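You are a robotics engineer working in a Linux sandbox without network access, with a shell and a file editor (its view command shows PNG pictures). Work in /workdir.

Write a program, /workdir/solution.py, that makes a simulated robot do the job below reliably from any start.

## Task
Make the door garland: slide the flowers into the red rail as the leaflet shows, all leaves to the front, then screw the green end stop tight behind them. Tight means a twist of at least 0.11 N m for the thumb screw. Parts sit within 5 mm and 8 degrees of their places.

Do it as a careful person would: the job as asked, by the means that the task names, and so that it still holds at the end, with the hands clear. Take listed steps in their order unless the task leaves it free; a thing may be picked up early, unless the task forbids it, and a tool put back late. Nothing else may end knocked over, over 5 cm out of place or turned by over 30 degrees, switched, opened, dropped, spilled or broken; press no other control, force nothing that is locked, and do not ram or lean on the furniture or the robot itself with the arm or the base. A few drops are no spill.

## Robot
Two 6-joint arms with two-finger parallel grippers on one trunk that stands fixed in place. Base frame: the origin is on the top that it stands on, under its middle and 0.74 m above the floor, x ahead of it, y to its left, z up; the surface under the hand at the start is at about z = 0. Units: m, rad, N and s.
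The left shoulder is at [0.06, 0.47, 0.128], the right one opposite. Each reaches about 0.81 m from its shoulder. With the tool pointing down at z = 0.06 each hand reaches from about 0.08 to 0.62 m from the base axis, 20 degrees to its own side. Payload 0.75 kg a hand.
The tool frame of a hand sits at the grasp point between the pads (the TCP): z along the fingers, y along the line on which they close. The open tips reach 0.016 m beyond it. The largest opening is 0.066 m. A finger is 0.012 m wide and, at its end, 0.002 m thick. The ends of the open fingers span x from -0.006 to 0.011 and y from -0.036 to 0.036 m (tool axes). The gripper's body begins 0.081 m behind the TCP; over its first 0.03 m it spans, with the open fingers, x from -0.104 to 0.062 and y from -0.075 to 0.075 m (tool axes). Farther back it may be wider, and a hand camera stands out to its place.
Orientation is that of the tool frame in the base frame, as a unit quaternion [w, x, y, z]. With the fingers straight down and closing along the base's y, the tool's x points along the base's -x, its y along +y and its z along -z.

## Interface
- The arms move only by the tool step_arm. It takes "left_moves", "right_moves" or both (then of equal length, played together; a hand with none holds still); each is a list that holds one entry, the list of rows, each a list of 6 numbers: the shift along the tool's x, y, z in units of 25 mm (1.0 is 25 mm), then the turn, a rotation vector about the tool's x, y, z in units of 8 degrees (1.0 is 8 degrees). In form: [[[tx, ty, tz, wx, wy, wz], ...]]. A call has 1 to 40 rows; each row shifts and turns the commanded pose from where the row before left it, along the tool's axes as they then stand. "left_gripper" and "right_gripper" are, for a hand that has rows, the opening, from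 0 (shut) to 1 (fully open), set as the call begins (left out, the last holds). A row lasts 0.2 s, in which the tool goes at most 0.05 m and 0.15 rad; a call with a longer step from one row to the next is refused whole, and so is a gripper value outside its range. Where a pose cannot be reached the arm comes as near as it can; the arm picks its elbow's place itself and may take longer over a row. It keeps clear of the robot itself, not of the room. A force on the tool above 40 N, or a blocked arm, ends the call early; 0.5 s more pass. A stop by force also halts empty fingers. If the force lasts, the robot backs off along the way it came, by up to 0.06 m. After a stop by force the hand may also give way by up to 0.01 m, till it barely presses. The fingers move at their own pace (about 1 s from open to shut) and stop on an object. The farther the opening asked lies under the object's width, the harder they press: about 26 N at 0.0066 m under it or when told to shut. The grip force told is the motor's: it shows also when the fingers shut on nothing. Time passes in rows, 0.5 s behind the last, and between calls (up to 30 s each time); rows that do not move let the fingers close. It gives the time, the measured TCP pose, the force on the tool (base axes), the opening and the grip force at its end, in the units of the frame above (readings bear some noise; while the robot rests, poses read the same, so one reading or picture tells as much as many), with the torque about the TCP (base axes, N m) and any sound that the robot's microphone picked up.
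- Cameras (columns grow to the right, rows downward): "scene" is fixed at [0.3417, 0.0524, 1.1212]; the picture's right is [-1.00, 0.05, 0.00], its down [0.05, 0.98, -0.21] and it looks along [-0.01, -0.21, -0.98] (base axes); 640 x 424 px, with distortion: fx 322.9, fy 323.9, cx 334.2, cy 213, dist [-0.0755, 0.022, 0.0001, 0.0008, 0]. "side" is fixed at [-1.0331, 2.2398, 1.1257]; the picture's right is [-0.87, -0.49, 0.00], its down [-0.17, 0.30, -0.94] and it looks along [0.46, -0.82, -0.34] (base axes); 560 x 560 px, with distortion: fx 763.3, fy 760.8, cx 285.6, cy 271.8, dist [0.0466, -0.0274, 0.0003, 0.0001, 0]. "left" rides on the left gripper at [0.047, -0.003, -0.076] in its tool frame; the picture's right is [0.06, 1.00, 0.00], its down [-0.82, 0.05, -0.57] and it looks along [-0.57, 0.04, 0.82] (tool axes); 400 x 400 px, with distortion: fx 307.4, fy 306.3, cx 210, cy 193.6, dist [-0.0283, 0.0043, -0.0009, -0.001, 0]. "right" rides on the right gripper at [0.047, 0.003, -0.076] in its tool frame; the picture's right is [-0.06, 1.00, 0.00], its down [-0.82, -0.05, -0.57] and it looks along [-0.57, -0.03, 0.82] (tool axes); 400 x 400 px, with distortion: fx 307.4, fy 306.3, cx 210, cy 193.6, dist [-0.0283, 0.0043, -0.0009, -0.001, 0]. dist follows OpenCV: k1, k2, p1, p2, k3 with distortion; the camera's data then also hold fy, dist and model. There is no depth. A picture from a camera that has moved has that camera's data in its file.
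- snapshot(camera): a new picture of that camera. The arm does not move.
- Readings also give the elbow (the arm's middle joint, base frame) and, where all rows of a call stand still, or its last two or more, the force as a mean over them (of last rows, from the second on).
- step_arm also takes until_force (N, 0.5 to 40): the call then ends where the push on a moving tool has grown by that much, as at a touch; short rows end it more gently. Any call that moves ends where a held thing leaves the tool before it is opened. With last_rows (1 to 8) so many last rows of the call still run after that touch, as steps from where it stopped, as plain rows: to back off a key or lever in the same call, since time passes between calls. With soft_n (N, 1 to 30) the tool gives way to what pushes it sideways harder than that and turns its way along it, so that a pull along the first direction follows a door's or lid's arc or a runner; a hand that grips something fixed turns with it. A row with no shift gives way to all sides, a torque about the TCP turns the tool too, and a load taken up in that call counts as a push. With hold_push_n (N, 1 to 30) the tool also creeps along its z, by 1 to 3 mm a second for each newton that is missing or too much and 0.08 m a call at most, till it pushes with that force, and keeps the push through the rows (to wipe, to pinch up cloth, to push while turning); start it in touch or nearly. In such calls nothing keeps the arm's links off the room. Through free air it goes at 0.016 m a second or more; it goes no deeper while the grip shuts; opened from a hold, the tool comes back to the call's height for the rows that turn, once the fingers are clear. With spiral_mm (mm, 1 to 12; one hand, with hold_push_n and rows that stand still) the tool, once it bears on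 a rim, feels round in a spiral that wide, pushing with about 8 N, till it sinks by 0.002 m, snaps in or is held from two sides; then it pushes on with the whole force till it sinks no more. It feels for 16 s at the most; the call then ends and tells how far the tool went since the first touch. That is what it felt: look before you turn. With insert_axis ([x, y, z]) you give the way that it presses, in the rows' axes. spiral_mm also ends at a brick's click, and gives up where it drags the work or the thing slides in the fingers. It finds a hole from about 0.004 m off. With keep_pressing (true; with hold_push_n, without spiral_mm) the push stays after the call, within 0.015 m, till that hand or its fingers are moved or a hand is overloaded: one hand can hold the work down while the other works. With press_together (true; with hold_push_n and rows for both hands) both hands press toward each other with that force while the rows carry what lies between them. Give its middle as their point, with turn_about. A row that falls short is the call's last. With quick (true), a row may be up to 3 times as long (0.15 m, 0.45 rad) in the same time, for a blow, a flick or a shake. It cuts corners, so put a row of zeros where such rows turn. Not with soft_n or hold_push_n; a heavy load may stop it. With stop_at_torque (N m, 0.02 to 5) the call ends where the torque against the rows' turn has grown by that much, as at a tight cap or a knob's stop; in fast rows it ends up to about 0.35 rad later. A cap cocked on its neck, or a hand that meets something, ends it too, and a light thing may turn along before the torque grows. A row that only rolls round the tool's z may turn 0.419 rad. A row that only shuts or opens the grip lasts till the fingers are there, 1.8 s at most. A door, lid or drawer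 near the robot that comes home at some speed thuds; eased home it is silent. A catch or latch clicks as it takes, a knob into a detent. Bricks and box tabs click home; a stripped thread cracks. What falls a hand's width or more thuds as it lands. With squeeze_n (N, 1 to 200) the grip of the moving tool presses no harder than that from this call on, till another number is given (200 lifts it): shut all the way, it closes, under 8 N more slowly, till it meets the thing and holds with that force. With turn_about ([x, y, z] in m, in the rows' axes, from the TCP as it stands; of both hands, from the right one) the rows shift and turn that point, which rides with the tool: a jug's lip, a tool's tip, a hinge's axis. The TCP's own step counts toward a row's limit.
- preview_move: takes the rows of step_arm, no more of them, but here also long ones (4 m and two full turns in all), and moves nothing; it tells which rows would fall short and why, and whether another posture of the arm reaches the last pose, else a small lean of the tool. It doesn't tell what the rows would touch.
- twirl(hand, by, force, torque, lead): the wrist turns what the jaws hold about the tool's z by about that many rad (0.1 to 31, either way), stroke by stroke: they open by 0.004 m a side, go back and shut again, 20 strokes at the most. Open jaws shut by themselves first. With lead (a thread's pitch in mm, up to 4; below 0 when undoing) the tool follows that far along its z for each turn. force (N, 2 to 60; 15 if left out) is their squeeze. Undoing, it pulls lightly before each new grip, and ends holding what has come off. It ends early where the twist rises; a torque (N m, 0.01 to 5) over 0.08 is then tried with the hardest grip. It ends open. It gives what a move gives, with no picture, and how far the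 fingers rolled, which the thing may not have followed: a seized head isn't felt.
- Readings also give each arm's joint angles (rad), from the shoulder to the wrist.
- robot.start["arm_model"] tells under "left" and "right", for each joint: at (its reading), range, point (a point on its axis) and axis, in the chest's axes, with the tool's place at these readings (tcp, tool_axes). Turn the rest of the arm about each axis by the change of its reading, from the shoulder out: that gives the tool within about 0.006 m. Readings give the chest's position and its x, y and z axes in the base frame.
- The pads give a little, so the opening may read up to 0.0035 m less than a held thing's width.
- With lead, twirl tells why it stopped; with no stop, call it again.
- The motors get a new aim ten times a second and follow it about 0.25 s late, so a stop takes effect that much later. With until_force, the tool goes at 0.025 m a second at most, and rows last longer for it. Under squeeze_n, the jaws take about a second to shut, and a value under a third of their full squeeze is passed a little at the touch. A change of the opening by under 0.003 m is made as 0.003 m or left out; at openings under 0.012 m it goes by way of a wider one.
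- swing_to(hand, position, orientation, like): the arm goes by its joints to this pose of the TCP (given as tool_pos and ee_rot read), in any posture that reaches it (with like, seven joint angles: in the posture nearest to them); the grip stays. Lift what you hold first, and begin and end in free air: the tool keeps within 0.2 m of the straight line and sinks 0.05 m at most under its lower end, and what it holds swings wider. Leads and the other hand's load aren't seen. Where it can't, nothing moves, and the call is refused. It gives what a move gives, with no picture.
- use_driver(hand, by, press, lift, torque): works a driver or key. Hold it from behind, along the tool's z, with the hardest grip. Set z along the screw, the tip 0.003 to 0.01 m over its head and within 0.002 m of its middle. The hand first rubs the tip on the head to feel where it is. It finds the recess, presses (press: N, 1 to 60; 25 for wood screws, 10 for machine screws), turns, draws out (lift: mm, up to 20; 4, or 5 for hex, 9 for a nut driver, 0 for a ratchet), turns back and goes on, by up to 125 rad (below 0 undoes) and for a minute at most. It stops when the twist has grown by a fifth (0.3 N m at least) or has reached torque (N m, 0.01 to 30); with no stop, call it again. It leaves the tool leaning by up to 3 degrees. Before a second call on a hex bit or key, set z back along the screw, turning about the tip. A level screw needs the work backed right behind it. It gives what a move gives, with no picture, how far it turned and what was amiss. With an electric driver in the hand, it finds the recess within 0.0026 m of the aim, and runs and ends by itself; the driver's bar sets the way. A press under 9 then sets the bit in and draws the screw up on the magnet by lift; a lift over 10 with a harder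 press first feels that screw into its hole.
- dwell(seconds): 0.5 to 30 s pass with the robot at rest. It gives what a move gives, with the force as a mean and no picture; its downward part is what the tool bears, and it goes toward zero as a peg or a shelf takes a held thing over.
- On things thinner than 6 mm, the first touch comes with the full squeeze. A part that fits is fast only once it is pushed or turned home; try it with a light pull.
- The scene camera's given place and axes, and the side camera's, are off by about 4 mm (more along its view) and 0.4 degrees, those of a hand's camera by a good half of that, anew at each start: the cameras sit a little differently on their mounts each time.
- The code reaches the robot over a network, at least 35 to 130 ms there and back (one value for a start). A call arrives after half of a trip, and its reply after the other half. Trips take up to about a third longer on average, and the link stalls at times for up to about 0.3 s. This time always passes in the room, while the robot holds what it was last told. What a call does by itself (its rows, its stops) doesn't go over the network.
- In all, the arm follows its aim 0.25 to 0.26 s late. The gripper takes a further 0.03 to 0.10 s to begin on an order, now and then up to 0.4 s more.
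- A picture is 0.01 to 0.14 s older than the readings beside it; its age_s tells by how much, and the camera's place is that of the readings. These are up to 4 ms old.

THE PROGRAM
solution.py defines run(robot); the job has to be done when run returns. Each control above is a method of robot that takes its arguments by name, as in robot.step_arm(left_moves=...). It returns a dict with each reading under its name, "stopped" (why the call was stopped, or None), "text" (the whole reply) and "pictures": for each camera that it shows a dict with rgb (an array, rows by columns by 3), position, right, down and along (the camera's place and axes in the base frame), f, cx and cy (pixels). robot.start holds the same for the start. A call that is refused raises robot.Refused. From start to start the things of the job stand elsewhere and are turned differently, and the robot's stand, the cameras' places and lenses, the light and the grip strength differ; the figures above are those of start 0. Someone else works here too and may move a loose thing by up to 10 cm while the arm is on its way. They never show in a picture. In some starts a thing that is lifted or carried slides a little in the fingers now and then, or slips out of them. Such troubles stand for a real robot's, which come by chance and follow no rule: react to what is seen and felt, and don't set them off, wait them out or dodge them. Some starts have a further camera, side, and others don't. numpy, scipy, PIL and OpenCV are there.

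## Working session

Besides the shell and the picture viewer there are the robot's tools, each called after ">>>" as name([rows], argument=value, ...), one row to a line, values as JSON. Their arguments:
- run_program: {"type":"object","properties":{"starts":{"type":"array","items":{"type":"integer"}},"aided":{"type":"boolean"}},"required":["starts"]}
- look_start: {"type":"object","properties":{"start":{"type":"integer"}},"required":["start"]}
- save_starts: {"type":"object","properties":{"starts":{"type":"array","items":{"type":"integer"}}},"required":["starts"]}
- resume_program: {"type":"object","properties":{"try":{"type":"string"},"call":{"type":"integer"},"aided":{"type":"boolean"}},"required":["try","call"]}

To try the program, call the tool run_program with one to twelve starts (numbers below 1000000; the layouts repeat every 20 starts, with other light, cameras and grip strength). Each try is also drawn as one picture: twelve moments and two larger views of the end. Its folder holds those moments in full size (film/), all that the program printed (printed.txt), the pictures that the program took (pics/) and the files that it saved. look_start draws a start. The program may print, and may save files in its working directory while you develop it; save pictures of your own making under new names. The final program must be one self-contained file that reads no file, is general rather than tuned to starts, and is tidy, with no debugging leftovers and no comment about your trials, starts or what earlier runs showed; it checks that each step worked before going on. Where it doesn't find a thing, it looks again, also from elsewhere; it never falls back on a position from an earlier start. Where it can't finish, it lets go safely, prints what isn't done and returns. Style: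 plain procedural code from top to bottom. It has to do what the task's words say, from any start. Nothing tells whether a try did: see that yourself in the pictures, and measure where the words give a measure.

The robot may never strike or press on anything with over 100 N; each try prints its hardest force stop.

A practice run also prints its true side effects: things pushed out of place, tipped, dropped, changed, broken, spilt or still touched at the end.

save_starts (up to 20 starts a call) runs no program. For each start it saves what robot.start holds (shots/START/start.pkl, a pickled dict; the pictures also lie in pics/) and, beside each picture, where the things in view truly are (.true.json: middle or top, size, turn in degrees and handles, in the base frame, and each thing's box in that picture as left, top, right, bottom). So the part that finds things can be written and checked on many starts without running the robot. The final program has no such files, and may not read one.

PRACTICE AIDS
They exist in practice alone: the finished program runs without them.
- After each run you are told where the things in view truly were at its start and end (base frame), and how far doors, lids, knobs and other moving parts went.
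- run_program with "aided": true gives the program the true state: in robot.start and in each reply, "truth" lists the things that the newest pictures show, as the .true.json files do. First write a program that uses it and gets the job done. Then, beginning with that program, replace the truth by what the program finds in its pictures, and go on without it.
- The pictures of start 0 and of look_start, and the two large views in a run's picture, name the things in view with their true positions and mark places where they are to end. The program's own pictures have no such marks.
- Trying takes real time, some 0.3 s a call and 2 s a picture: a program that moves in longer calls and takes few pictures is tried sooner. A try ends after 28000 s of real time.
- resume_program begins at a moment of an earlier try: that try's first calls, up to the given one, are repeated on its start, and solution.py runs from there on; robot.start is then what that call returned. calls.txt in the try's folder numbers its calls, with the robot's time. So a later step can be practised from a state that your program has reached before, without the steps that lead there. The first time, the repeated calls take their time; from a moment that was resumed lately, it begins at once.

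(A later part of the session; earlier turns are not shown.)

```bash
cd /workdir; wc -l src/*.py dev/*.py; ls runs
```

```text
    10 src/00_head.py
   303 src/10_arm.py
    68 src/20_paint.py
    95 src/25_models.py
   243 src/30_fit.py
    85 src/40_look.py
    85 src/45_room.py
   220 src/50_find.py
   208 src/60_plan.py
   237 src/70_handle.py
   173 src/80_job.py
    12 dev/a1.py
    15 dev/a2.py
     7 dev/a3.py
    22 dev/boot.py
    23 dev/cov.py
    16 dev/data.py
    11 dev/dump.py
    12 dev/f1.py
    16 dev/f2.py
     9 dev/f3.py
    24 dev/f4.py
     3 dev/fake.py
    11 dev/g1.py
    14 dev/g2.py
    10 dev/g3.py
     9 dev/g4.py
    16 dev/g5.py
    24 dev/g6.py
    45 dev/g7.py
   101 dev/geo.py
    44 dev/k1.py
    12 dev/k2.py
    27 dev/kin.py
     8 dev/l1.py
    36 dev/lab.py
    11 dev/lab2.py
    24 dev/lab3.py
    21 dev/lv.py
    12 dev/mont.py
     8 dev/p0.py
    43 dev/p1.py
     7 dev/p2.py
    31 dev/rec.py
    12 dev/replay.py
    43 dev/shapes.py
    23 dev/st.py
    62 dev/t_data.py
     4 dev/t_full.py
    47 dev/t_geo.py
    54 dev/t_phys.py
    33 dev/t_screw.py
     7 dev/v1.py
    16 dev/v2.py
  2712 total
002_start0
003_start13
003_start2
004_start11
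004_start17
004_start4
004_start8
005_start13
006_start20
006_start21
006_start22
006_start23
006_start25
006_start27
006_start32
006_start36
006_start38
006_start39
007_start23
007_start38
007_start39
008_start39
009_start22
009_start39
```

```bash
cd /workdir; cat src/00_head.py src/10_arm.py src/20_paint.py src/25_models.py
```

```text
"""Makes the door garland: nine flowers into the rail, then the end stop and its screw."""
import functools
import math

import cv2
import numpy as np
from scipy.optimize import lsq_linear
from scipy.spatial import ConvexHull
from scipy.spatial.transform import Rotation

# ---------------------------------------------------------------- frames

X, Y, Z = np.eye(3)
MM = 0.001
DEG = math.pi / 180


def turn(vector):
    """Rotation matrix of a rotation vector."""
    return cv2.Rodrigues(np.asarray(vector, float))[0]


def turn_of(matrix):
    """Rotation vector of a rotation matrix."""
    return Rotation.from_matrix(matrix).as_rotvec()


def frame(position=(0, 0, 0), axes=None):
    pose = np.eye(4)
    pose[:3, 3] = position
    if axes is not None:
        pose[:3, :3] = axes
    return pose


def inverse(pose):
    return frame(-pose[:3, :3].T @ pose[:3, 3], pose[:3, :3].T)


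def apply(pose, points):
    return np.asarray(points, float) @ pose[:3, :3].T + pose[:3, 3]


def shifted(pose, shift):
    return frame(pose[:3, 3] + shift, pose[:3, :3])


def backed(pose, distance):
    """A tool's pose drawn back along its fingers."""
    return shifted(pose, -distance * pose[:3, 2])


def at_height(pose, z):
    return shifted(pose, (z - pose[2, 3]) * Z)


def unit(vector):
    return np.asarray(vector, float) / max(np.linalg.norm(vector), 1e-12)


def wrap(angle):
    return (angle + math.pi) % (2 * math.pi) - math.pi


def heading(vector):
    return math.atan2(vector[1], vector[0])


def angle_between(a, b):
    return math.acos(np.clip(unit(a) @ unit(b), -1, 1))


def tilt_of(pose):
    return angle_between(pose[:3, 2], Z)


def shortest_turn(a, b):
    """Rotation vector that takes direction a to direction b."""
    return unit(np.cross(a, b)) * angle_between(a, b)


def nudged(pose, step, pivot):
    """A pose shifted and turned about one of its own points; the step is in the outer frame."""
    point = apply(pose, pivot)
    spin = turn(step[3:])
    return frame(point + step[:3] + spin @ (pose[:3, 3] - point), spin @ pose[:3, :3])


def step_between(pose, other, pivot):
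    return np.r_[apply(other, pivot) - apply(pose, pivot), turn_of(other[:3, :3] @ pose[:3, :3].T)]


def down(yaw, pitch=0.0):
    """Tool axes with the fingers down and the camera looking along yaw.
    A positive pitch raises the camera's side of the hand."""
    return turn(yaw * Z) @ turn(pitch * Y) @ np.diag([-1.0, 1.0, -1.0])


# ---------------------------------------------------------------- arm

HANDS = ("left", "right")
SIDE = {"left": 1, "right": -1}
UPPER_ARM = np.array([0.05955, 0.0, 0.3])
FOREARM, HAND_LENGTH = 0.3, 0.2
JOINT_LOW = np.array([-3.0, -1.75, 0.42, -2.95, 0.25, -2.98])
JOINT_HIGH = np.array([3.0, 1.18, 3.0, 2.95, 2.15, 2.98])
FULL_OPENING = 0.066

S = {}  # what is known of the robot and the room during a run


def shoulder(hand):
    return S["shoulder"][hand]


def forward(hand, q):
    axes = turn(q[0] * Z) @ turn(q[1] * Y)
    place = shoulder(hand) + axes @ UPPER_ARM
    axes = axes @ turn(q[2] * Y)
    place = place + FOREARM * axes[:, 2]
    axes = axes @ turn(q[3] * Z) @ turn(q[4] * Y) @ turn(q[5] * Z)
    return frame(place + HAND_LENGTH * axes[:, 2], axes)


def joints_for(hand, pose):
    wrist = pose[:3, 3] - HAND_LENGTH * pose[:3, 2] - shoulder(hand)
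    upper = np.linalg.norm(UPPER_ARM)
    crank = math.atan2(UPPER_ARM[0], UPPER_ARM[2])
    bend = math.acos(np.clip((wrist @ wrist - upper ** 2 - FOREARM ** 2) / (2 * upper * FOREARM), -1, 1))
    waist = heading(wrist)
    lift = (math.atan2(math.hypot(wrist[0], wrist[1]), wrist[2]) - crank
            - math.atan2(FOREARM * math.sin(bend), upper + FOREARM * math.cos(bend)))
    rest = (turn(waist * Z) @ turn((lift + bend + crank) * Y)).T @ pose[:3, :3]
    return np.array([waist, lift, bend + crank, math.atan2(rest[1, 2], rest[0, 2]),
                     math.acos(np.clip(rest[2, 2], -1, 1)), math.atan2(rest[2, 1], -rest[2, 0])])


def give(hand, q, errors):
    """How far the joints truly stand from their readings: a fixed part and one that grows with the arm's reach."""
    forearm = math.sin(q[1] + q[2])
    return errors[:6] + [0, errors[18] * (math.sin(q[1] + 0.2) + forearm - 1.2), errors[19] * (forearm - 0.9), 0, 0, 0]


def tool_at(hand, q, errors):
    return nudged(np.eye(4), errors[6:12], shoulder(hand)) @ forward(hand, q + give(hand, q, errors))


def readings_for(hand, pose):
    """The joint readings at which the tool truly has this pose."""
    errors = S["errors"][hand]
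    q = joints_for(hand, inverse(nudged(np.eye(4), errors[6:12], shoulder(hand))) @ pose)
    return q - give(hand, q, errors)


def can_reach(hand, pose):
    q = readings_for(hand, pose)
    return (q > JOINT_LOW + 0.04).all() and (q < JOINT_HIGH - 0.04).all()


def note(reply):
    S["reply"] = reply
    return reply


def read_pose(hand):
    w, x, y, z = S["reply"][hand + "_ee_rot"]
    return frame(S["reply"][hand + "_tool_pos"], Rotation.from_quat([x, y, z, w]).as_matrix())


def read_joints(hand):
    return joints_for(hand, read_pose(hand))


def tool(hand):
    return tool_at(hand, read_joints(hand), S["errors"][hand])


def opening(hand):
    return S["reply"][hand + "_gripper_width"]


def lead(hand, q, way):
    """How far each joint's aim has to lie ahead of it while it moves the given way (+1 or -1)."""
    pose = forward(hand, q)
    reach = np.linalg.norm((pose[:3, 3] - 0.14 * pose[:3, 2] - shoulder(hand))[:2])
    sag = np.array([0, -0.048 * reach, -0.010, 0, 0.003, 0])
    friction = np.array([0.003, 0.006 + 0.034 * reach, 0.010, 0.003, 0.004, 0.003])
    return sag + way * friction * S["friction"][hand]


def lean_and_yaw(hand, pose):
    """An orientation as a lean from straight down and a yaw within the wrist's range."""
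    lean = shortest_turn(-Z, pose[:3, 2])
    yaw = heading(-(turn(-lean) @ pose[:3, 0]))
    q = joints_for(hand, pose)
    middle = q[0] - q[5] - 0.5 * q[3]
    return lean, middle + wrap(yaw - middle)


def straight_path(hand, start, end, speed):
    (lean0, yaw0), (lean1, yaw1) = lean_and_yaw(hand, start), lean_and_yaw(hand, end)
    shift = end[:3, 3] - start[:3, 3]
    swing = np.linalg.norm(lean1 - lean0) + abs(yaw1 - yaw0)
    count = 1 + int(max(np.linalg.norm(shift) / (0.2 * speed), swing / min(0.105, speed)))
    return [frame(start[:3, 3] + t * shift, turn(lean0 + t * (lean1 - lean0)) @ down(yaw0 + t * (yaw1 - yaw0)))
            for t in np.arange(1, count + 1) / count]


def send_aims(hand, aims, rest=1, **options):
    """Plays a list of joint aims as rows; returns why it was stopped, or None."""
    rows, before = [], forward(hand, S["aim"][hand])
    for q in aims:
        after = forward(hand, q)
        step = inverse(before) @ after
        swing = turn_of(step[:3, :3])
        parts = 1 + int(max(np.linalg.norm(step[:3, 3]) / 0.048, np.linalg.norm(swing) / 0.145))
        for k in range(parts):
            shift = turn(-swing * k / parts) @ step[:3, 3] / parts
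            rows.append([*(shift / 0.025), *(swing / parts / (8 * DEG))])
        before = after
    rows += [[0.0] * 6] * rest
    if aims:
        S["aim"][hand] = np.array(aims[-1])
    for first in range(0, len(rows), 40):
        reply = note(S["robot"].step_arm(**{hand + "_moves": [rows[first:first + 40]]}, **S["order"].pop(hand, {}), **options))
        stopped = reply["stopped"]
        if not stopped and "out of reach" in reply["text"]:
            note(S["robot"].swing_to(hand=hand, position=reply[hand + "_tool_pos"], orientation=reply[hand + "_ee_rot"]))
            stopped = "out of reach"
        if stopped:
            S["aim"][hand] = read_joints(hand)
            S["way"][hand] = np.zeros(6)
            return stopped
    return None


def follow(hand, joint_path, touching=False, **options):
    """Moves through joint angles, with the aims set ahead by what friction and sag take."""
    at, old_way = read_joints(hand), S["way"][hand]
    way, run, aim, aims = old_way.copy(), np.zeros(6), S["aim"][hand].copy(), []
    for q in joint_path:
        moves = np.abs(q - at) > 0.0004
        new_way = np.where(moves, np.sign(q - at), way)
        run = np.where(new_way == way, run, 0) + np.where(moves, np.abs(q - at), 0)
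        way, at = new_way, np.where(moves, q, at)
        aim = np.where(moves, q + lead(hand, q, way), aim)
        aims.append(aim)
    stopped = send_aims(hand, aims, **options)
    if stopped:
        return stopped
    S["way"][hand] = way
    if not touching:
        q = read_joints(hand)
        short = (at - q) * way
        span = np.abs(lead(hand, q, 1) - lead(hand, q, -1))
        reversed_ = (way * old_way < 0) & (run > 0.004) & (run < 0.25)
        change = np.where(reversed_, np.clip(0.25 * short / span, -0.1, 0.1), 0)
        S["friction"][hand] = np.clip(S["friction"][hand] * (1 + change), 0.5, 1.7)
        slid = (run > 0.0015) & (short < 0.8 * run)
        S["aim"][hand] = np.where(slid, q + lead(hand, q, way), S["aim"][hand])
    return None


def move(hand, poses, speed=0.16, **options):
    """Moves the tool in straight lines through poses."""
    path, at = [], tool(hand)
    for pose in poses:
        path += straight_path(hand, at, pose, speed)
        at = pose
    return follow(hand, [readings_for(hand, pose) for pose in path], **options)


def settle(hand, pose, point=(0, 0, 0), within=0.0004, tries=5):
    """Corrects in small steps till a point of the tool is in place. The shoulder and the elbow stick the most,
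    so they are not turned back where the wrist can make up for them."""
    scale = np.array([1, 1, 0.5, 0.06, 0.06, 0.06])
    for _ in range(tries):
        here, q, way = tool(hand), read_joints(hand), S["way"][hand]
        miss = step_between(here, pose, point) * scale
        if np.linalg.norm(miss[:3]) < within and np.linalg.norm(miss[3:]) < 3 * within:
            break
        slopes = np.column_stack([step_between(here, tool_at(hand, q + 1e-5 * axis, S["errors"][hand]), point) * scale
                                  for axis in np.eye(6)]) / 1e-5
        sticky = way * [0, 1, 1, 0, 0, 0]
        step = lsq_linear(slopes, miss, (np.where(sticky > 0, 0, -1), np.where(sticky < 0, 0, 1)), "bvls").x
        left = miss - slopes @ step
        if np.linalg.norm(left[:3]) > 1.5 * within or np.linalg.norm(left[3:]) > 4 * within:
            step = np.linalg.solve(slopes, miss)
        if follow(hand, [q + step]):
            break
        stuck = (np.abs(step) > 0.0004) & ((read_joints(hand) - q) * step < 0.3 * step ** 2)
        S["aim"][hand] -= stuck * (0.5 * step + 0.08 * np.sign(step) * (lead(hand, q, 1) - lead(hand, q, -1)))
    return step_between(tool(hand), pose, point)


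def set_grip(hand, width, rest=1, **options):
    """Sets the fingers' opening; without rest, they only begin to move with the arm's next move."""
    S["order"][hand] = {hand + "_gripper": min(1.0, width / FULL_OPENING), **options}
    return send_aims(hand, [], rest=rest)


def start_arms(robot):
    S.clear()
    S.update(robot=robot, reply=robot.start, shoulder={}, aim={}, way={}, friction={}, errors={}, order={})
    for hand in HANDS:
        S["shoulder"][hand] = np.add(robot.start["chest position"], robot.start["arm_model"][hand]["point"][1])
        S["friction"][hand] = np.ones(6)
        S["errors"][hand] = np.zeros(20)
        S["way"][hand] = np.zeros(6)
        q = read_joints(hand)
        S["aim"][hand] = q + lead(hand, q, 0)


# ---------------------------------------------------------------- colours

BLUE, WOOD, GREEN, WHITE, DARK, RED, ORANGE, YELLOW, GOLD, ROSE = range(10)
ANY = -1

# How each paint looks: weight, then the middle and the spread of (warmth, greenness, log brightness).
SHADES = [
    (BLUE, 0.6, -0.53, -0.01, 5.5, 0.032, 0.021, 0.27),
    (BLUE, 0.8, -0.51, -0.01, 5.6, 0.034, 0.021, 0.23),
    (WOOD, 0.6, 0.23, 0.00, 5.8, 0.035, 0.015, 0.24),
    (WOOD, 0.8, 0.26, 0.00, 5.6, 0.025, 0.015, 0.29),
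    (GREEN, 0.3, -0.26, 0.40, 4.5, 0.082, 0.159, 0.36),
    (GREEN, 0.4, -0.06, 0.44, 5.1, 0.028, 0.062, 0.25),
    (GREEN, 0.5, 0.02, 0.38, 5.5, 0.048, 0.084, 0.26),
    (GREEN, 0.7, 0.04, 0.61, 5.1, 0.026, 0.061, 0.25),
    (GREEN, 0.2, 0.01, 0.20, 5.0, 0.030, 0.040, 0.25),
    (WHITE, 0.9, 0.04, 0.01, 6.0, 0.024, 0.015, 0.34),
    (WHITE, 0.4, 0.08, 0.03, 5.3, 0.029, 0.019, 0.34),
    (DARK, 0.6, -0.03, -0.04, 4.4, 0.054, 0.024, 0.30),
    (DARK, 0.8, 0.05, -0.01, 4.4, 0.050, 0.022, 0.36),
    (DARK, 0.2, 0.05, 0.40, 3.7, 0.070, 0.130, 0.22),
    (RED, 0.2, 0.07, -0.39, 4.4, 0.099, 0.056, 0.40),
    (RED, 0.4, 0.15, -0.14, 5.5, 0.035, 0.040, 0.27),
    (RED, 0.4, 0.26, -0.25, 5.2, 0.038, 0.037, 0.33),
    (RED, 0.5, 0.36, -0.35, 5.0, 0.036, 0.037, 0.31),
    (RED, 0.6, 0.44, -0.43, 4.8, 0.038, 0.040, 0.37),
    (ORANGE, 0.8, 0.62, -0.22, 4.9, 0.039, 0.033, 0.26),
    (ORANGE, 0.6, 0.64, -0.31, 4.4, 0.040, 0.048, 0.30),
    (YELLOW, 1.0, 0.52, 0.16, 5.0, 0.031, 0.036, 0.34),
    (GOLD, 0.3, 0.04, 0.05, 6.6, 0.050, 0.040, 0.16),
    (GOLD, 0.2, 0.13, 0.19, 5.0, 0.118, 0.063, 0.23),
    (GOLD, 0.3, 0.22, 0.17, 6.4, 0.061, 0.034, 0.18),
    (GOLD, 0.4, 0.36, 0.15, 6.1, 0.031, 0.029, 0.21),
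    (GOLD, 0.8, 0.40, 0.13, 5.7, 0.026, 0.018, 0.25),
    (GOLD, 0.3, 0.46, 0.08, 4.9, 0.040, 0.030, 0.30),
    (ROSE, 0.6, 0.49, -0.51, 3.5, 0.083, 0.071, 0.32),
    (ROSE, 0.8, 0.64, -0.66, 4.1, 0.043, 0.043, 0.31),
]
WOOD_COLOUR = np.array([1.0, 0.72, 0.43])


def shade_of(rgb):
    red, green, blue = cv2.split(rgb)
    total = red + green + blue + 12
    return (red - blue) / total, (2 * green - red - blue) / total, np.log(total)


def white_balance(camera, rgb):
    """Gains that take a camera's colour cast out, judged by the table's wood in its pictures so far."""
    warmth, greenness, brightness = shade_of(rgb)
    wood = rgb[(np.abs(warmth - 0.26) < 0.11) & (np.abs(greenness) < 0.06) & (brightness > 4.8)]
    seen = S["wood"].setdefault(camera, [])
    if len(wood) > 6000:
        seen.append(np.median(wood / wood[:, :1], axis=0))
    gains = WOOD_COLOUR / np.median(seen, axis=0) if seen else np.ones(3)
    return np.clip(gains / gains.mean(), 0.8, 1.2).astype(np.float32)


def paint_chances(rgb):
    """For each pixel and paint, how well the colour suits it: 1 for the likeliest paint."""
    shade = shade_of(rgb)
    chances = np.zeros((10,) + rgb.shape[:2], np.float32)
    for paint, weight, *numbers in SHADES:
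        off = 1 + sum(((values - middle) / spread) ** 2 for values, middle, spread in zip(shade, numbers, numbers[3:])) / 7
        chances[paint] = np.maximum(chances[paint], (weight / math.prod(numbers[3:])) ** 0.6 / (off * off * off))
    return chances / chances.max(0)


# ---------------------------------------------------------------- shapes, in millimetres, made of convex parts

def part(paint, points, traced=True):
    points = np.asarray(points, float) * MM
    middle = (points.min(0) + points.max(0)) / 2
    return {"paint": paint, "points": points, "traced": traced, "middle": middle,
            "planes": np.unique(np.round(ConvexHull(points).equations, 6), axis=0).astype(np.float32),
            "radius": np.linalg.norm(points - middle, axis=1).max()}


def prism(paint, plan, low, high, traced=True):
    return part(paint, [(x, y, z) for z in (low, high) for x, y in plan], traced)


def oblong(xs, ys):
    return [(x, y) for x in xs for y in ys]


def topped(paint, plan, low, high, side=ANY):
    """A prism of which only the top face has a dependable colour."""
    return [prism(paint, plan, high - 0.2, high), prism(side, plan, low, high - 0.2, traced=False)]


def turned(paint, profile, sides=16, at=(0, 0), traced=True):
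    ring = np.arange(sides) * 2 * math.pi / sides
    return part(paint, [(at[0] + r * math.cos(a), at[1] + r * math.sin(a), z) for r, z in profile for a in ring], traced)


def rail_parts():
    """The origin lies on the board under the screw hole; y runs to the closed end."""
    parts = topped(RED, oblong((-15, 15), (-21, 369.5)), 0, 6, RED) + topped(RED, oblong((-10, 10), (364, 369.5)), 6, 13, RED)
    parts.append(turned(DARK, [(2.75, 5.9), (2.75, 6.05)]))
    for s in (-1, 1):
        parts += topped(RED, oblong((12 * s, 15 * s), (-21, 25.2)), 6, 11.1, RED)
        parts += topped(GOLD, [(15.1 * s, 25.2), (9 * s, 25.2), (5.5 * s, 32.2), (5.5 * s, 364), (15.1 * s, 364)], 11, 13.1)
        parts.append(prism(ANY, oblong((10.5 * s, 15 * s), (25.2, 369.5)), 6, 11, traced=False))
    return parts


def board_parts():
    """The board and the blocks that hold the rail, in the rail's frame."""
    parts = topped(BLUE, oblong((-94.8, 165.2), (-196, 464)), -12, 0)
    for ys in ((-32.9, -21.8), (370.2, 381.3)):
        parts += topped(WOOD, oblong((-12, 12), ys), 0, 5.1)
    for s in (-1, 1):
        for ys in ((52.4, 76.3), (297.4, 321.3)):
            parts += topped(WOOD, oblong((15.7 * s, 27.1 * s), ys), 0, 7.1)
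    return parts


def finger_parts(width, margin=0):
    parts = []
    for s in (-1, 1):
        inner, more = width / MM / 2 - margin, 2 * margin
        tip = [(x, s * (inner + y), 16.1 + margin) for x in (-1.6 - margin, 8.4 + margin) for y in (0, 2 + more)]
        root = [(x, s * (inner + y), -55) for x in (-27.2 - margin, 22.1 + margin) for y in (7.1, 34.7 + more)]
        parts.append(part(DARK, tip + root))
    return parts


def slider_parts(paint):
    """The origin lies under the middle of the foot; y runs along the foot and the leaf points to -x."""
    foot = [(a * x, b * y) for a in (-1, 1) for b in (-1, 1) for x, y in ((10, 15), (7, 19))]
    parts = [prism(WHITE, foot, 0, 3.2), turned(GREEN, [(4.1, 3.2), (4.1, 11)], 8), turned(GREEN, [(8.5, 11), (8.5, 12.2)], 12)]
    if paint == WHITE:
        buds = turned(WHITE, [(8, 17.5), (13.2, 20.5), (14.2, 23.5), (12, 27), (7.5, 30.3), (2, 32)])
        return parts + [turned(GREEN, [(3, 12.2), (7, 17.5)], 8), {**buds, "trust": 0.25}]
    leaf = [(-x, s * w, 11.9 - x / 64 + z) for s in (-1, 1) for z in (-0.3, 0.3) for x, w in
            ((6, 4.5), (14, 9.4), (25, 13.2), (38, 14.7), (51, 13.4), (64, 9.7), (74, 5.5), (83, 0.2))]
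    radii = (7, 14.4, 16.5, 17.9, 15.2, 7) if paint == ROSE else (11, 17.2, 18, 16.7, 12.9, 6)
    head = turned(paint, list(zip(radii, (13, 16.5, 21.5, 26, 30.5, 34))), 20)
    return parts + [part(GREEN, leaf), {**head, "trust": 0.4 if paint == ROSE else 1.0}]


def stop_parts():
    return [prism(GREEN, oblong((-9.9, 9.9), (-19, 19)), 0, 15), turned(DARK, [(3.2, 14.9), (3.2, 15.05)])]


def screw_parts():
    """The origin lies at the tip."""
    parts = [turned(GOLD, [(r, low), (r, high)]) for r, low, high in
             ((2.2, 0, 18), (6.9, 18, 20.4), (4.4, 20.4, 34.2), (12.2, 34.2, 46.3))]
    return parts + [{**turned(WHITE, [(11.6, 46.3), (10.6, 48.7)]), "trust": 0.4}, turned(GREEN, [(7, 48.6), (4, 49)])]


def post_parts():
    """The wooden holder of the screw, in the rail's frame."""
    return [turned(WOOD, [(9.1, 22.1), (9.1, 22.3)], at=POST), turned(ANY, [(9.1, 0), (9.1, 22.1)], at=POST, traced=False),
            turned(DARK, [(3, 22.2), (3, 22.35)], at=POST)]


POST = (15.1, -146.1)
RAIL_PARTS, BOARD_PARTS = rail_parts(), board_parts()
```

```bash
cd /workdir; cat src/30_fit.py src/40_look.py src/45_room.py
```

```text
# ---------------------------------------------------------------- fitting models to pictures

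def given_pose(picture):
    axes = np.column_stack([picture["right"], picture["down"], picture["along"]])
    return frame(picture["position"], Rotation.from_matrix(axes).as_matrix())


def develop(camera, picture):
    """A picture with the lens distortion taken out, the chance of each paint at each pixel,
    and how plainly a pixel lies within one paint rather than in the blur between two."""
    lens = np.array([[picture["f"], 0, picture["cx"]], [0, picture.get("fy", picture["f"]), picture["cy"]], [0, 0, 1]])
    size = picture["rgb"].shape[1::-1]
    maps = cv2.initUndistortRectifyMap(lens, np.asarray(picture.get("dist", np.zeros(5)), float), None, lens,
                                       size, cv2.CV_32FC1)
    rgb = cv2.remap(picture["rgb"].astype(np.float32), *maps, cv2.INTER_CUBIC, borderMode=cv2.BORDER_REPLICATE)
    rgb = cv2.GaussianBlur(np.clip(rgb, 0, 255), (0, 0), 0.7)
    rgb *= white_balance(camera, rgb)
    given, paints = given_pose(picture), paint_chances(rgb)
    plain = np.max([cv2.erode(chance, np.ones((3, 3))) for chance in paints], axis=0)
    return {"rgb": rgb, "paints": paints, "plain": plain, "focal": np.diag(lens)[:2], "centre": lens[:2, 2],
            "size": np.array(size), "given": given, "pose": given, "hiders": []}


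def pixels_of(view, points):
    """Pixels of points in the camera's frame."""
    return points[..., :2] / np.maximum(points[..., 2:], 1e-4) * view["focal"] + view["centre"]


def rays_of(view, pixels):
    pixels = np.asarray(pixels, float)
    return np.concatenate([(pixels - view["centre"]) / view["focal"], np.ones(pixels.shape[:-1] + (1,))], -1)


def seen_at(view, points):
    return pixels_of(view, apply(inverse(view["pose"]), points))


def on_level(view, pixels, z):
    """Where the rays of some pixels meet a level plane."""
    rays, eye = rays_of(view, pixels) @ view["pose"][:3, :3].T, view["pose"][:3, 3]
    return eye + rays * (z - eye[2]) / np.minimum(rays[..., 2:], -1e-3)


def sample(image, pixels):
    pixels = pixels.astype(np.float32)
    return cv2.remap(image, pixels[..., 0], pixels[..., 1], cv2.INTER_LINEAR, borderMode=cv2.BORDER_REPLICATE)


def first_hit(parts, pose, rays):
    """Depth and number of the first part that each ray meets (-1 for none); pose is in the camera's frame."""
    back = np.linalg.inv(pose)
    eye, ways = back[:3, 3], (rays @ back[:3, :3].T).astype(np.float32)
    lengths = (ways ** 2).sum(1)
    depth, which = np.full(len(rays), np.inf), np.full(len(rays), -1)
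    for number, part in enumerate(parts):
        to_middle = part["middle"] - eye
        near = np.flatnonzero(to_middle @ to_middle - (ways @ to_middle) ** 2 / lengths < part["radius"] ** 2)
        if not len(near):
            continue
        slope = part["planes"][:, :3] @ ways[near].T
        slope[slope == 0] = 1e-9
        meet = -(part["planes"][:, :3] @ eye + part["planes"][:, 3]).astype(np.float32)[:, None] / slope
        enter, leave = np.where(slope < 0, meet, 0).max(0), np.where(slope > 0, meet, np.inf).min(0)
        hit = (enter < leave) & (enter < depth[near])
        depth[near[hit]], which[near[hit]] = enter[hit], number
    return depth, which


def hidden(view, rays, depth, others=()):
    """Which rays are blocked, nearer than depth, by the fingers or by other things given in the camera's frame."""
    blocked = np.zeros(len(rays), bool)
    for parts, pose in [*view["hiders"], *others]:
        blocked |= first_hit(parts, pose, rays)[0] < depth
    return blocked


def outline(view, parts, pose, spacing, inset, others=()):
    """Points on a model's visible borders between paints: model points, normals, parts and outer paints."""
    points, normals, numbers = [], [], []
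    for number, part in enumerate(parts):
        if not part["traced"]:
            continue
        corners = part["points"]
        depth = apply(pose, corners)[:, 2] - 0.02
        if depth.max() <= 0:
            continue
        if depth.min() < 0:
            front, rear = corners[depth > 0], corners[depth <= 0]
            share = (depth[depth > 0][:, None] / (depth[depth > 0][:, None] - depth[depth <= 0]))[..., None]
            corners = np.vstack([front, (front[:, None] + share * (rear - front[:, None])).reshape(-1, 3)])
        seen = apply(pose, corners)
        pixels = pixels_of(view, seen)
        if (pixels.max(0) < 0).any() or (pixels.min(0) > view["size"]).any():
            continue
        a = cv2.convexHull(pixels.astype(np.float32), returnPoints=False)[:, 0]
        b = np.roll(a, -1)
        sides = pixels[b] - pixels[a]
        lengths = np.linalg.norm(sides, axis=1)
        ends = np.cumsum(lengths)
        marks = np.arange(spacing / 2, ends[-1], spacing)
        side = np.searchsorted(ends, marks)
        share = 1 - (ends[side] - marks) / lengths[side]
        a, b = a[side], b[side]
        share = share * seen[a, 2] / (share * seen[a, 2] + (1 - share) * seen[b, 2])
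        points.append(corners[a] + share[:, None] * (corners[b] - corners[a]))
        normals.append(sides[side][:, ::-1] * [1, -1] / lengths[side, None])
        numbers.append(np.full(len(side), number))
    if not points:
        return np.zeros((0, 3)), np.zeros((0, 2)), np.zeros(0, int), np.zeros(0, int)
    points, normals, numbers = np.vstack(points), np.vstack(normals), np.concatenate(numbers)
    pixels = pixels_of(view, apply(pose, points))
    keep = ((pixels > 3) & (pixels < view["size"] - 4)).all(1)
    points, normals, numbers, pixels = points[keep], normals[keep], numbers[keep], pixels[keep]
    rays = rays_of(view, np.vstack([pixels + k * normals for k in (-inset, -0.3, 0.3, inset)]))
    depth = np.tile(apply(pose, points)[:, 2], 4)
    paint = np.array([part["paint"] for part in parts] + [ANY])
    hit = first_hit(parts, pose, rays)[1].reshape(4, -1)
    inner, outer = paint[hit[1]], paint[hit[2]]
    keep = (hit[1] == numbers) & (inner != outer) & (paint[hit[0]] == inner) & (paint[hit[3]] != inner)
    outer = np.where(paint[hit[3]] == outer, outer, ANY)
    keep &= ~hidden(view, rays, depth + 0.004, others).reshape(4, -1).any(0)
    return points[keep], normals[keep], numbers[keep], outer[keep]


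def find_edges(view, pixels, normals, inner, outer, reach, inset):
    """Along each normal, the offset of the best border between the two paints, and how good it is."""
    steps = np.arange(-reach - inset, reach + inset + 0.1, 0.5)
    gap = int(round(2 * inset))
    line = pixels[:, None] + steps[:, None] * normals[:, None]
    along = normals[:, None, ::-1] * [1, -1]
    colours = sum(sample(view["rgb"], line + k * along) for k in (-1, 0, 1)) / 3
    cells = np.clip(np.round(line).astype(int), 0, view["size"] - 1)
    rows = np.arange(len(pixels))
    is_inner = view["paints"][inner[:, None], cells[..., 1], cells[..., 0]]
    is_outer = np.where(outer[:, None] == ANY, 1 - is_inner, view["paints"][outer[:, None], cells[..., 1], cells[..., 0]])
    match = np.sqrt(np.clip(is_inner[:, :-2 * gap] * is_outer[:, 2 * gap:], 0, 1))
    change = np.linalg.norm(colours[:, gap + 1:1 - gap] - colours[:, gap - 1:-1 - gap], axis=2)
    offsets = steps[gap:-gap]
    peak = np.zeros(change.shape, bool)
    peak[:, 1:-1] = (change[:, 1:-1] >= change[:, :-2]) & (change[:, 1:-1] > change[:, 2:])
    merit = peak * match * change / (change + 6)
    best = np.clip((merit * (1 - 0.5 * (offsets / reach) ** 2)).argmax(1), 1, len(offsets) - 2)
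    left, middle, right = (change[rows, best + k] for k in (-1, 0, 1))
    fine = np.clip(0.5 * (left - right) / np.minimum(left - 2 * middle + right, -1e-6), -1, 1)
    return offsets[best] + 0.5 * fine, merit[rows, best]


def edge_terms(view, parts, pose, pivot, reach, spacing, others):
    """For a model at a pose in the room, one row for each point of its outline: how far each of the six
    ways to move shifts the point, where the edge was found, how clearly, and how far the shape is trusted."""
    back = inverse(view["pose"])
    in_camera = back @ pose
    inset = 2.5 if np.linalg.norm(apply(in_camera, parts[0]["middle"])) < 0.17 else 1.5
    others = [(other, back @ place) for other, place in others]
    points, normals, numbers, outer = outline(view, parts, in_camera, spacing, inset, others)
    if len(points) < 3:
        return np.zeros((0, 9))
    inner, trust = np.array([(piece["paint"], piece.get("trust", 1.0)) for piece in parts])[numbers].T
    seen = apply(in_camera, points)
    offsets, merits = find_edges(view, pixels_of(view, seen), normals, inner.astype(int), outer, reach, inset)
    across = normals * view["focal"] / seen[:, 2:]
    pull = np.column_stack([across, -(across * seen[:, :2]).sum(1) / seen[:, 2]]) @ back[:3, :3]
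    return np.column_stack([pull, np.cross(apply(pose, points) - apply(pose, pivot), pull), offsets, merits, trust])


def fit(views, parts, guess, spread, pivot=(0, 0, 0), reaches=(10, 7, 5, 3, 3), spacing=4, others=(), prior=None):
    """Refines a pose on the edges in some pictures. spread tells how far it may lie from the prior (or the guess):
    three shifts and three turns in the room's axes, or their information matrix. Returns the pose, the share
    of its edges that were found, and the information matrix of what they tell."""
    pose, prior = guess, guess if prior is None else prior
    firmness = np.diag(np.asarray(spread, float) ** -2.0) if np.ndim(spread) == 1 else spread
    found, told = 0.0, np.zeros((6, 6))
    for reach in reaches:
        terms = np.vstack([edge_terms(view, parts, pose, pivot, reach, spacing, others) for view in views])
        if len(terms) < 6:
            return pose, 0.0, np.zeros((6, 6))
        slopes, (offsets, merits, trust) = terms[:, :6], terms[:, 6:].T
        to_prior, step = step_between(pose, prior, pivot), np.zeros(6)
        for width in (0.6, 0.4, 0.25, 0.25):
            miss = (offsets - slopes @ step) / np.maximum(width * reach, 0.8 / trust)
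            weights = trust ** 2 * merits * (merits > 0.08) / (1 + miss ** 2) ** 2 * spacing / 8
            told = slopes.T @ (slopes * weights[:, None])
            step = np.linalg.solve(told + firmness, slopes.T @ (weights * offsets) + firmness @ to_prior)
        pose = nudged(pose, step, pivot)
        found = np.average((merits > 0.15) & (np.abs(offsets - slopes @ step) < 1.5 / trust), weights=trust)
    return pose, found, told


def drawn(view, parts, pose, step=1):
    """A model's paints in a window of a picture (ANY where it is not), and that window as two slices.
    The parts are drawn in the order of their height in the model, those nearest to the camera last."""
    in_camera = inverse(view["pose"]) @ pose
    eye = inverse(in_camera)[2, 3]
    shapes = []
    for piece in sorted(parts, key=lambda piece: -abs(eye - piece["middle"][2])):
        seen = apply(in_camera, piece["points"])
        if seen[:, 2].min() > 0.01:
            shapes.append((piece["paint"], cv2.convexHull(pixels_of(view, seen).astype(np.float32))[:, 0]))
    corners = np.vstack([shape for _, shape in shapes] or [np.zeros((1, 2))])
    low, high = (np.clip(bound, 0, view["size"]).astype(int) for bound in (corners.min(0), corners.max(0) + 2))
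    paints = np.full(-((low - high) // step)[::-1], ANY, np.int8)
    for paint, shape in shapes if paints.size else []:
        cv2.fillConvexPoly(paints, np.round((shape - low) * 16 / step).astype(np.int32), int(paint), shift=4)
    return paints, (slice(low[1], high[1], step), slice(low[0], high[0], step))


def overlap(views, parts, pose):
    """How much of a model's area has the right colour, less how much has a wrong one, and all the area
    that could be judged. Both are in square millimetres, summed over the pictures."""
    gain = area = 0.0
    for view in views:
        scale = np.linalg.norm(pose[:3, 3] - view["pose"][:3, 3]) / view["focal"][0] / MM
        step = max(1, int(1.2 / scale))
        paints, window = drawn(view, parts, pose, step)
        judged = (paints != ANY) & view["free"][window]
        chances = view["paints"][(slice(None),) + window][(paints[judged], *np.nonzero(judged))]
        right, wrong = chances.sum(), ((1 - chances) * (0.2 + 0.8 * view["plain"][window][judged])).sum()
        gain += (right - wrong) * (scale * step) ** 2
        area += (right + wrong) * (scale * step) ** 2
    return gain, area


def search(views, parts, groups, spread, pivot, rounds, settle):
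    """Starts from the best poses of each group and tries others near them, in ever smaller steps."""
    chance = np.random.default_rng(0)

    def ranked(entries):
        return sorted(entries, key=lambda entry: -entry[0])

    best = [entry for group in groups
            for entry in ranked((overlap(views, parts, pose)[0], pose) for pose in group)[:1 + 3 // len(groups)]]
    for number in range(rounds):
        for place, (gain, pose) in enumerate(best):
            for _ in range(12):
                trial = settle(nudged(pose, chance.normal(size=6) * spread * 0.8 ** number, pivot))
                trial_gain = overlap(views, parts, trial)[0]
                if trial_gain > gain:
                    gain, pose = trial_gain, trial
            best[place] = gain, pose
        best = ranked(best)[:max(1, int(0.75 * len(best)))]
    return best[0][1]


# ---------------------------------------------------------------- looking, and learning the arms' errors

# Expected size of each arm's errors: joints, base shift and turn, camera shift and turn, give under its own weight.
ERROR_SPREAD = np.array([.015, .012, .012, .03, .035, .04, .011, .011, .002, .003, .005, .008,
                         .0025, .0025, .0025, .005, .005, .005, .003, .003])


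def mount_of(hand, errors):
    return nudged(S["mount"][hand], errors[12:18], np.zeros(3))


def camera_at(hand, q, errors):
    """The hand's camera in the room, or (without joint readings) in the tool's frame."""
    return mount_of(hand, errors) if q is None else tool_at(hand, q, errors) @ mount_of(hand, errors)


def camera_slopes(hand, q):
    errors = S["errors"][hand]
    here = camera_at(hand, q, errors)
    return np.column_stack([step_between(here, camera_at(hand, q, errors + 1e-5 * way), np.zeros(3))
                            for way in np.eye(20)]) / 1e-5


def learn_errors(hand):
    """Weighs all sightings of the board and of the fingers against each other."""
    sightings = S["sightings"][hand]
    for _ in range(3):
        errors = S["errors"][hand]
        firmness, pull = np.diag(ERROR_SPREAD ** -2.0), -errors * ERROR_SPREAD ** -2.0
        for number, (q, camera, told, slopes) in enumerate(sightings):
            miss = step_between(camera_at(hand, q, errors), camera, np.zeros(3))
            weight = 1.0 if len(sightings) < 5 else 1 / (1 + miss @ told @ miss / 20)
            firmness += weight * slopes.T @ told @ slopes
            pull += weight * slopes.T @ told @ miss
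        S["errors"][hand] = errors + np.linalg.solve(firmness, pull)
    S["doubt"][hand] = np.linalg.inv(firmness)


def sight(hand, view, q, parts, place, others=()):
    """Fits a model whose place is known to a picture and keeps what that tells of the camera's pose."""
    view["pose"] = camera_at(hand, q, S["errors"][hand])
    slopes = camera_slopes(hand, q)
    floor = np.diag([0.0002] * 3 + [0.001] * 3) ** 2
    doubt = slopes @ S["doubt"][hand] @ slopes.T + 4 * floor
    eye = apply(inverse(place), view["pose"][:3, 3])
    blur = 310 * math.sqrt(np.trace(doubt[3:, 3:]) + np.trace(doubt[:3, :3]) / 0.1 ** 2)
    reaches = [reach for reach in (32, 24, 17, 12, 8) if reach < 2 * blur] + [5, 3, 3]
    pose, found, told = fit([view], parts, place, np.linalg.inv(doubt), eye, reaches, 5, others)
    if found > 0.5:
        told = told @ np.linalg.inv(np.eye(6) + floor @ told)
        S["sightings"][hand].append((q, place @ inverse(pose) @ view["pose"], told, slopes))
        learn_errors(hand)
    return found


def placed_models(things):
    return [(KINDS[thing["kind"]]["parts"], thing["pose"]) for thing in things]


def look(hand):
    """Takes a picture with a hand's camera and places it in the room."""
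    view = develop(hand, S["robot"].snapshot(camera=hand)["pictures"][hand])
    q = joints_for(hand, view["given"] @ inverse(S["mount"][hand]))
    view["hiders"] = [(finger_parts(opening(hand), margin=2), inverse(mount_of(hand, S["errors"][hand])))]
    in_the_way = placed_models(S["loose"] + S["fixed"])
    if S["held"]:
        in_the_way.append((KINDS[S["held"]["kind"]]["parts"], tool(hand) @ S["held"]["hold"]))
    view["found"] = sight(hand, view, q, BOARD_PARTS + RAIL_PARTS, S["board"], in_the_way)
    view["pose"] = camera_at(hand, q, S["errors"][hand])
    view["tool"] = tool_at(hand, q, S["errors"][hand])
    return view


def overview():
    return develop("scene", S["robot"].snapshot(camera="scene")["pictures"]["scene"])


def start_cameras():
    S.update(mount={}, sightings={}, doubt={}, wood={})
    for hand in HANDS:
        S["mount"][hand] = inverse(read_pose(hand)) @ given_pose(S["robot"].start["pictures"][hand])
        S["sightings"][hand] = []
        S["doubt"][hand] = np.diag(ERROR_SPREAD ** 2)


# ---------------------------------------------------------------- keeping clear

def wire(parts, spacing):
    """Points along the edges of some parts."""
    points = []
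    for corners in (piece["points"] for piece in parts):
        faces = ConvexHull(corners).simplices
        for a, b in np.unique(np.sort(np.vstack([faces[:, :2], faces[:, 1:], faces[:, ::2]])), axis=0):
            points.append(np.linspace(corners[a], corners[b], 2 + int(np.linalg.norm(corners[b] - corners[a]) / spacing)))
    points = np.vstack(points)
    return points[np.unique(np.round(points / (0.5 * spacing)), axis=0, return_index=True)[1]]


def solid(parts, spacing):
    """A model for judging distances: its edges as points, and planes that touch each part from all sides."""
    ways = np.array([unit(np.subtract(way, 1)) for way in np.ndindex(3, 3, 3) if way != (1, 1, 1)])
    parts = [{**piece, "bounds": np.vstack([piece["planes"], np.column_stack([ways, -(piece["points"] @ ways.T).max(0)])])}
             for piece in parts]
    return {"parts": parts, "wire": wire(parts, spacing)}


def distance_to(parts, points):
    """How near some points come to a model (negative inside it), up to 0.03 m."""
    least = 0.03
    for piece in parts:
        near = points[((points - piece["middle"]) ** 2).sum(1) < (piece["radius"] + 0.03) ** 2]
        if len(near):
            least = min(least, (near @ piece["bounds"][:, :3].T + piece["bounds"][:, 3]).max(1).min())
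    return least


def gap_between(a, pose_a, b, pose_b):
    a_in_b = inverse(pose_b) @ pose_a
    return min(distance_to(b["parts"], apply(a_in_b, a["wire"])), distance_to(a["parts"], apply(inverse(a_in_b), b["wire"])))


TENT = solid([part(WHITE, [(x, y, z) for y in (-210, 210) for x, z in ((-97, 0), (97, 0), (0, 265))])], 0.015)
WIDE_TENT = [part(WHITE, [(x, y, z) for y in (-217, 217) for x, z in ((-104, 0), (104, 0), (0, 280))])]
KINDS = {kind: {**solid(parts, 0.006), "name": name, "middle": np.array([0, 0, middle * MM])} for kind, name, parts, middle in (
    (ORANGE, "orange marigold", slider_parts(ORANGE), 22), (YELLOW, "yellow marigold", slider_parts(YELLOW), 22),
    (ROSE, "rose", slider_parts(ROSE), 23), (GOLD, "thumb screw", screw_parts(), 35),
    (GREEN, "end stop", stop_parts(), 10), (WHITE, "jasmine", slider_parts(WHITE), 19))}
BODY = solid([prism(DARK, oblong((-104, 64), (-75, 75)), -135, -81), prism(DARK, oblong((25, 66), (-25, 25)), -90, -70),
              prism(DARK, oblong((-45, 45), (-45, 45)), -240, -135)], 0.02)
MAST = solid([turned(DARK, [(52, 0), (52, 45)]), turned(DARK, [(28, 45), (28, 250)])], 0.02)
POST_SHAPE = solid(post_parts()[1:2], 0.004)


@functools.cache
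def fingers_at(millimetres):
    return solid(finger_parts(millimetres * MM), 0.004)


def height_over(points):
    """How near some points come to the table, the board, the rail or other people's things."""
    cells = np.clip(np.round((points[:, :2] - FIELD_CORNER) / FIELD_CELL).astype(int), 0, FIELD_SIZE - 1)
    return (points[:, 2] - np.maximum(ground(points), S["clutter"][cells[:, 1], cells[:, 0]])).min()


def room_from_furniture(pose):
    return min(gap_between(BODY, pose, TENT, S["leaflet"]), gap_between(fingers_at(66), pose, TENT, S["leaflet"]),
               gap_between(BODY, pose, MAST, np.eye(4)) + 0.005)


def room_from_things(shape, pose, things):
    middle = pose[:3, 3]
    shapes = [(KINDS[thing["kind"]], thing["pose"]) for thing in things if math.dist(thing["pose"][:3, 3], middle) < 0.26]
    return min(gap_between(shape, pose, other, place) for other, place in shapes + [(POST_SHAPE, S["board"])])


def room_for_hand(pose, width, things):
    """The hand's room at a pose, up to 0.008 m. It counts the less, the farther from the finger tips it is."""
    fingers = fingers_at(round(width / MM))
    body = apply(pose, BODY["wire"])
    room = min(0.008, height_over(apply(pose, fingers["wire"])), height_over(body) / 2 - 0.001)
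    if room > 0:
        room = min(room, room_from_furniture(pose) / 3 - 0.001, room_from_things(fingers, pose, things))
    if room > 0 and body[:, 2].min() < 0.085:
        room = min(room, room_from_things(BODY, pose, things) / 2)
    return room


FIELD_CORNER, FIELD_CELL, FIELD_SIZE = np.array([0.0, -0.65]), 0.005, np.array([140, 240])
```

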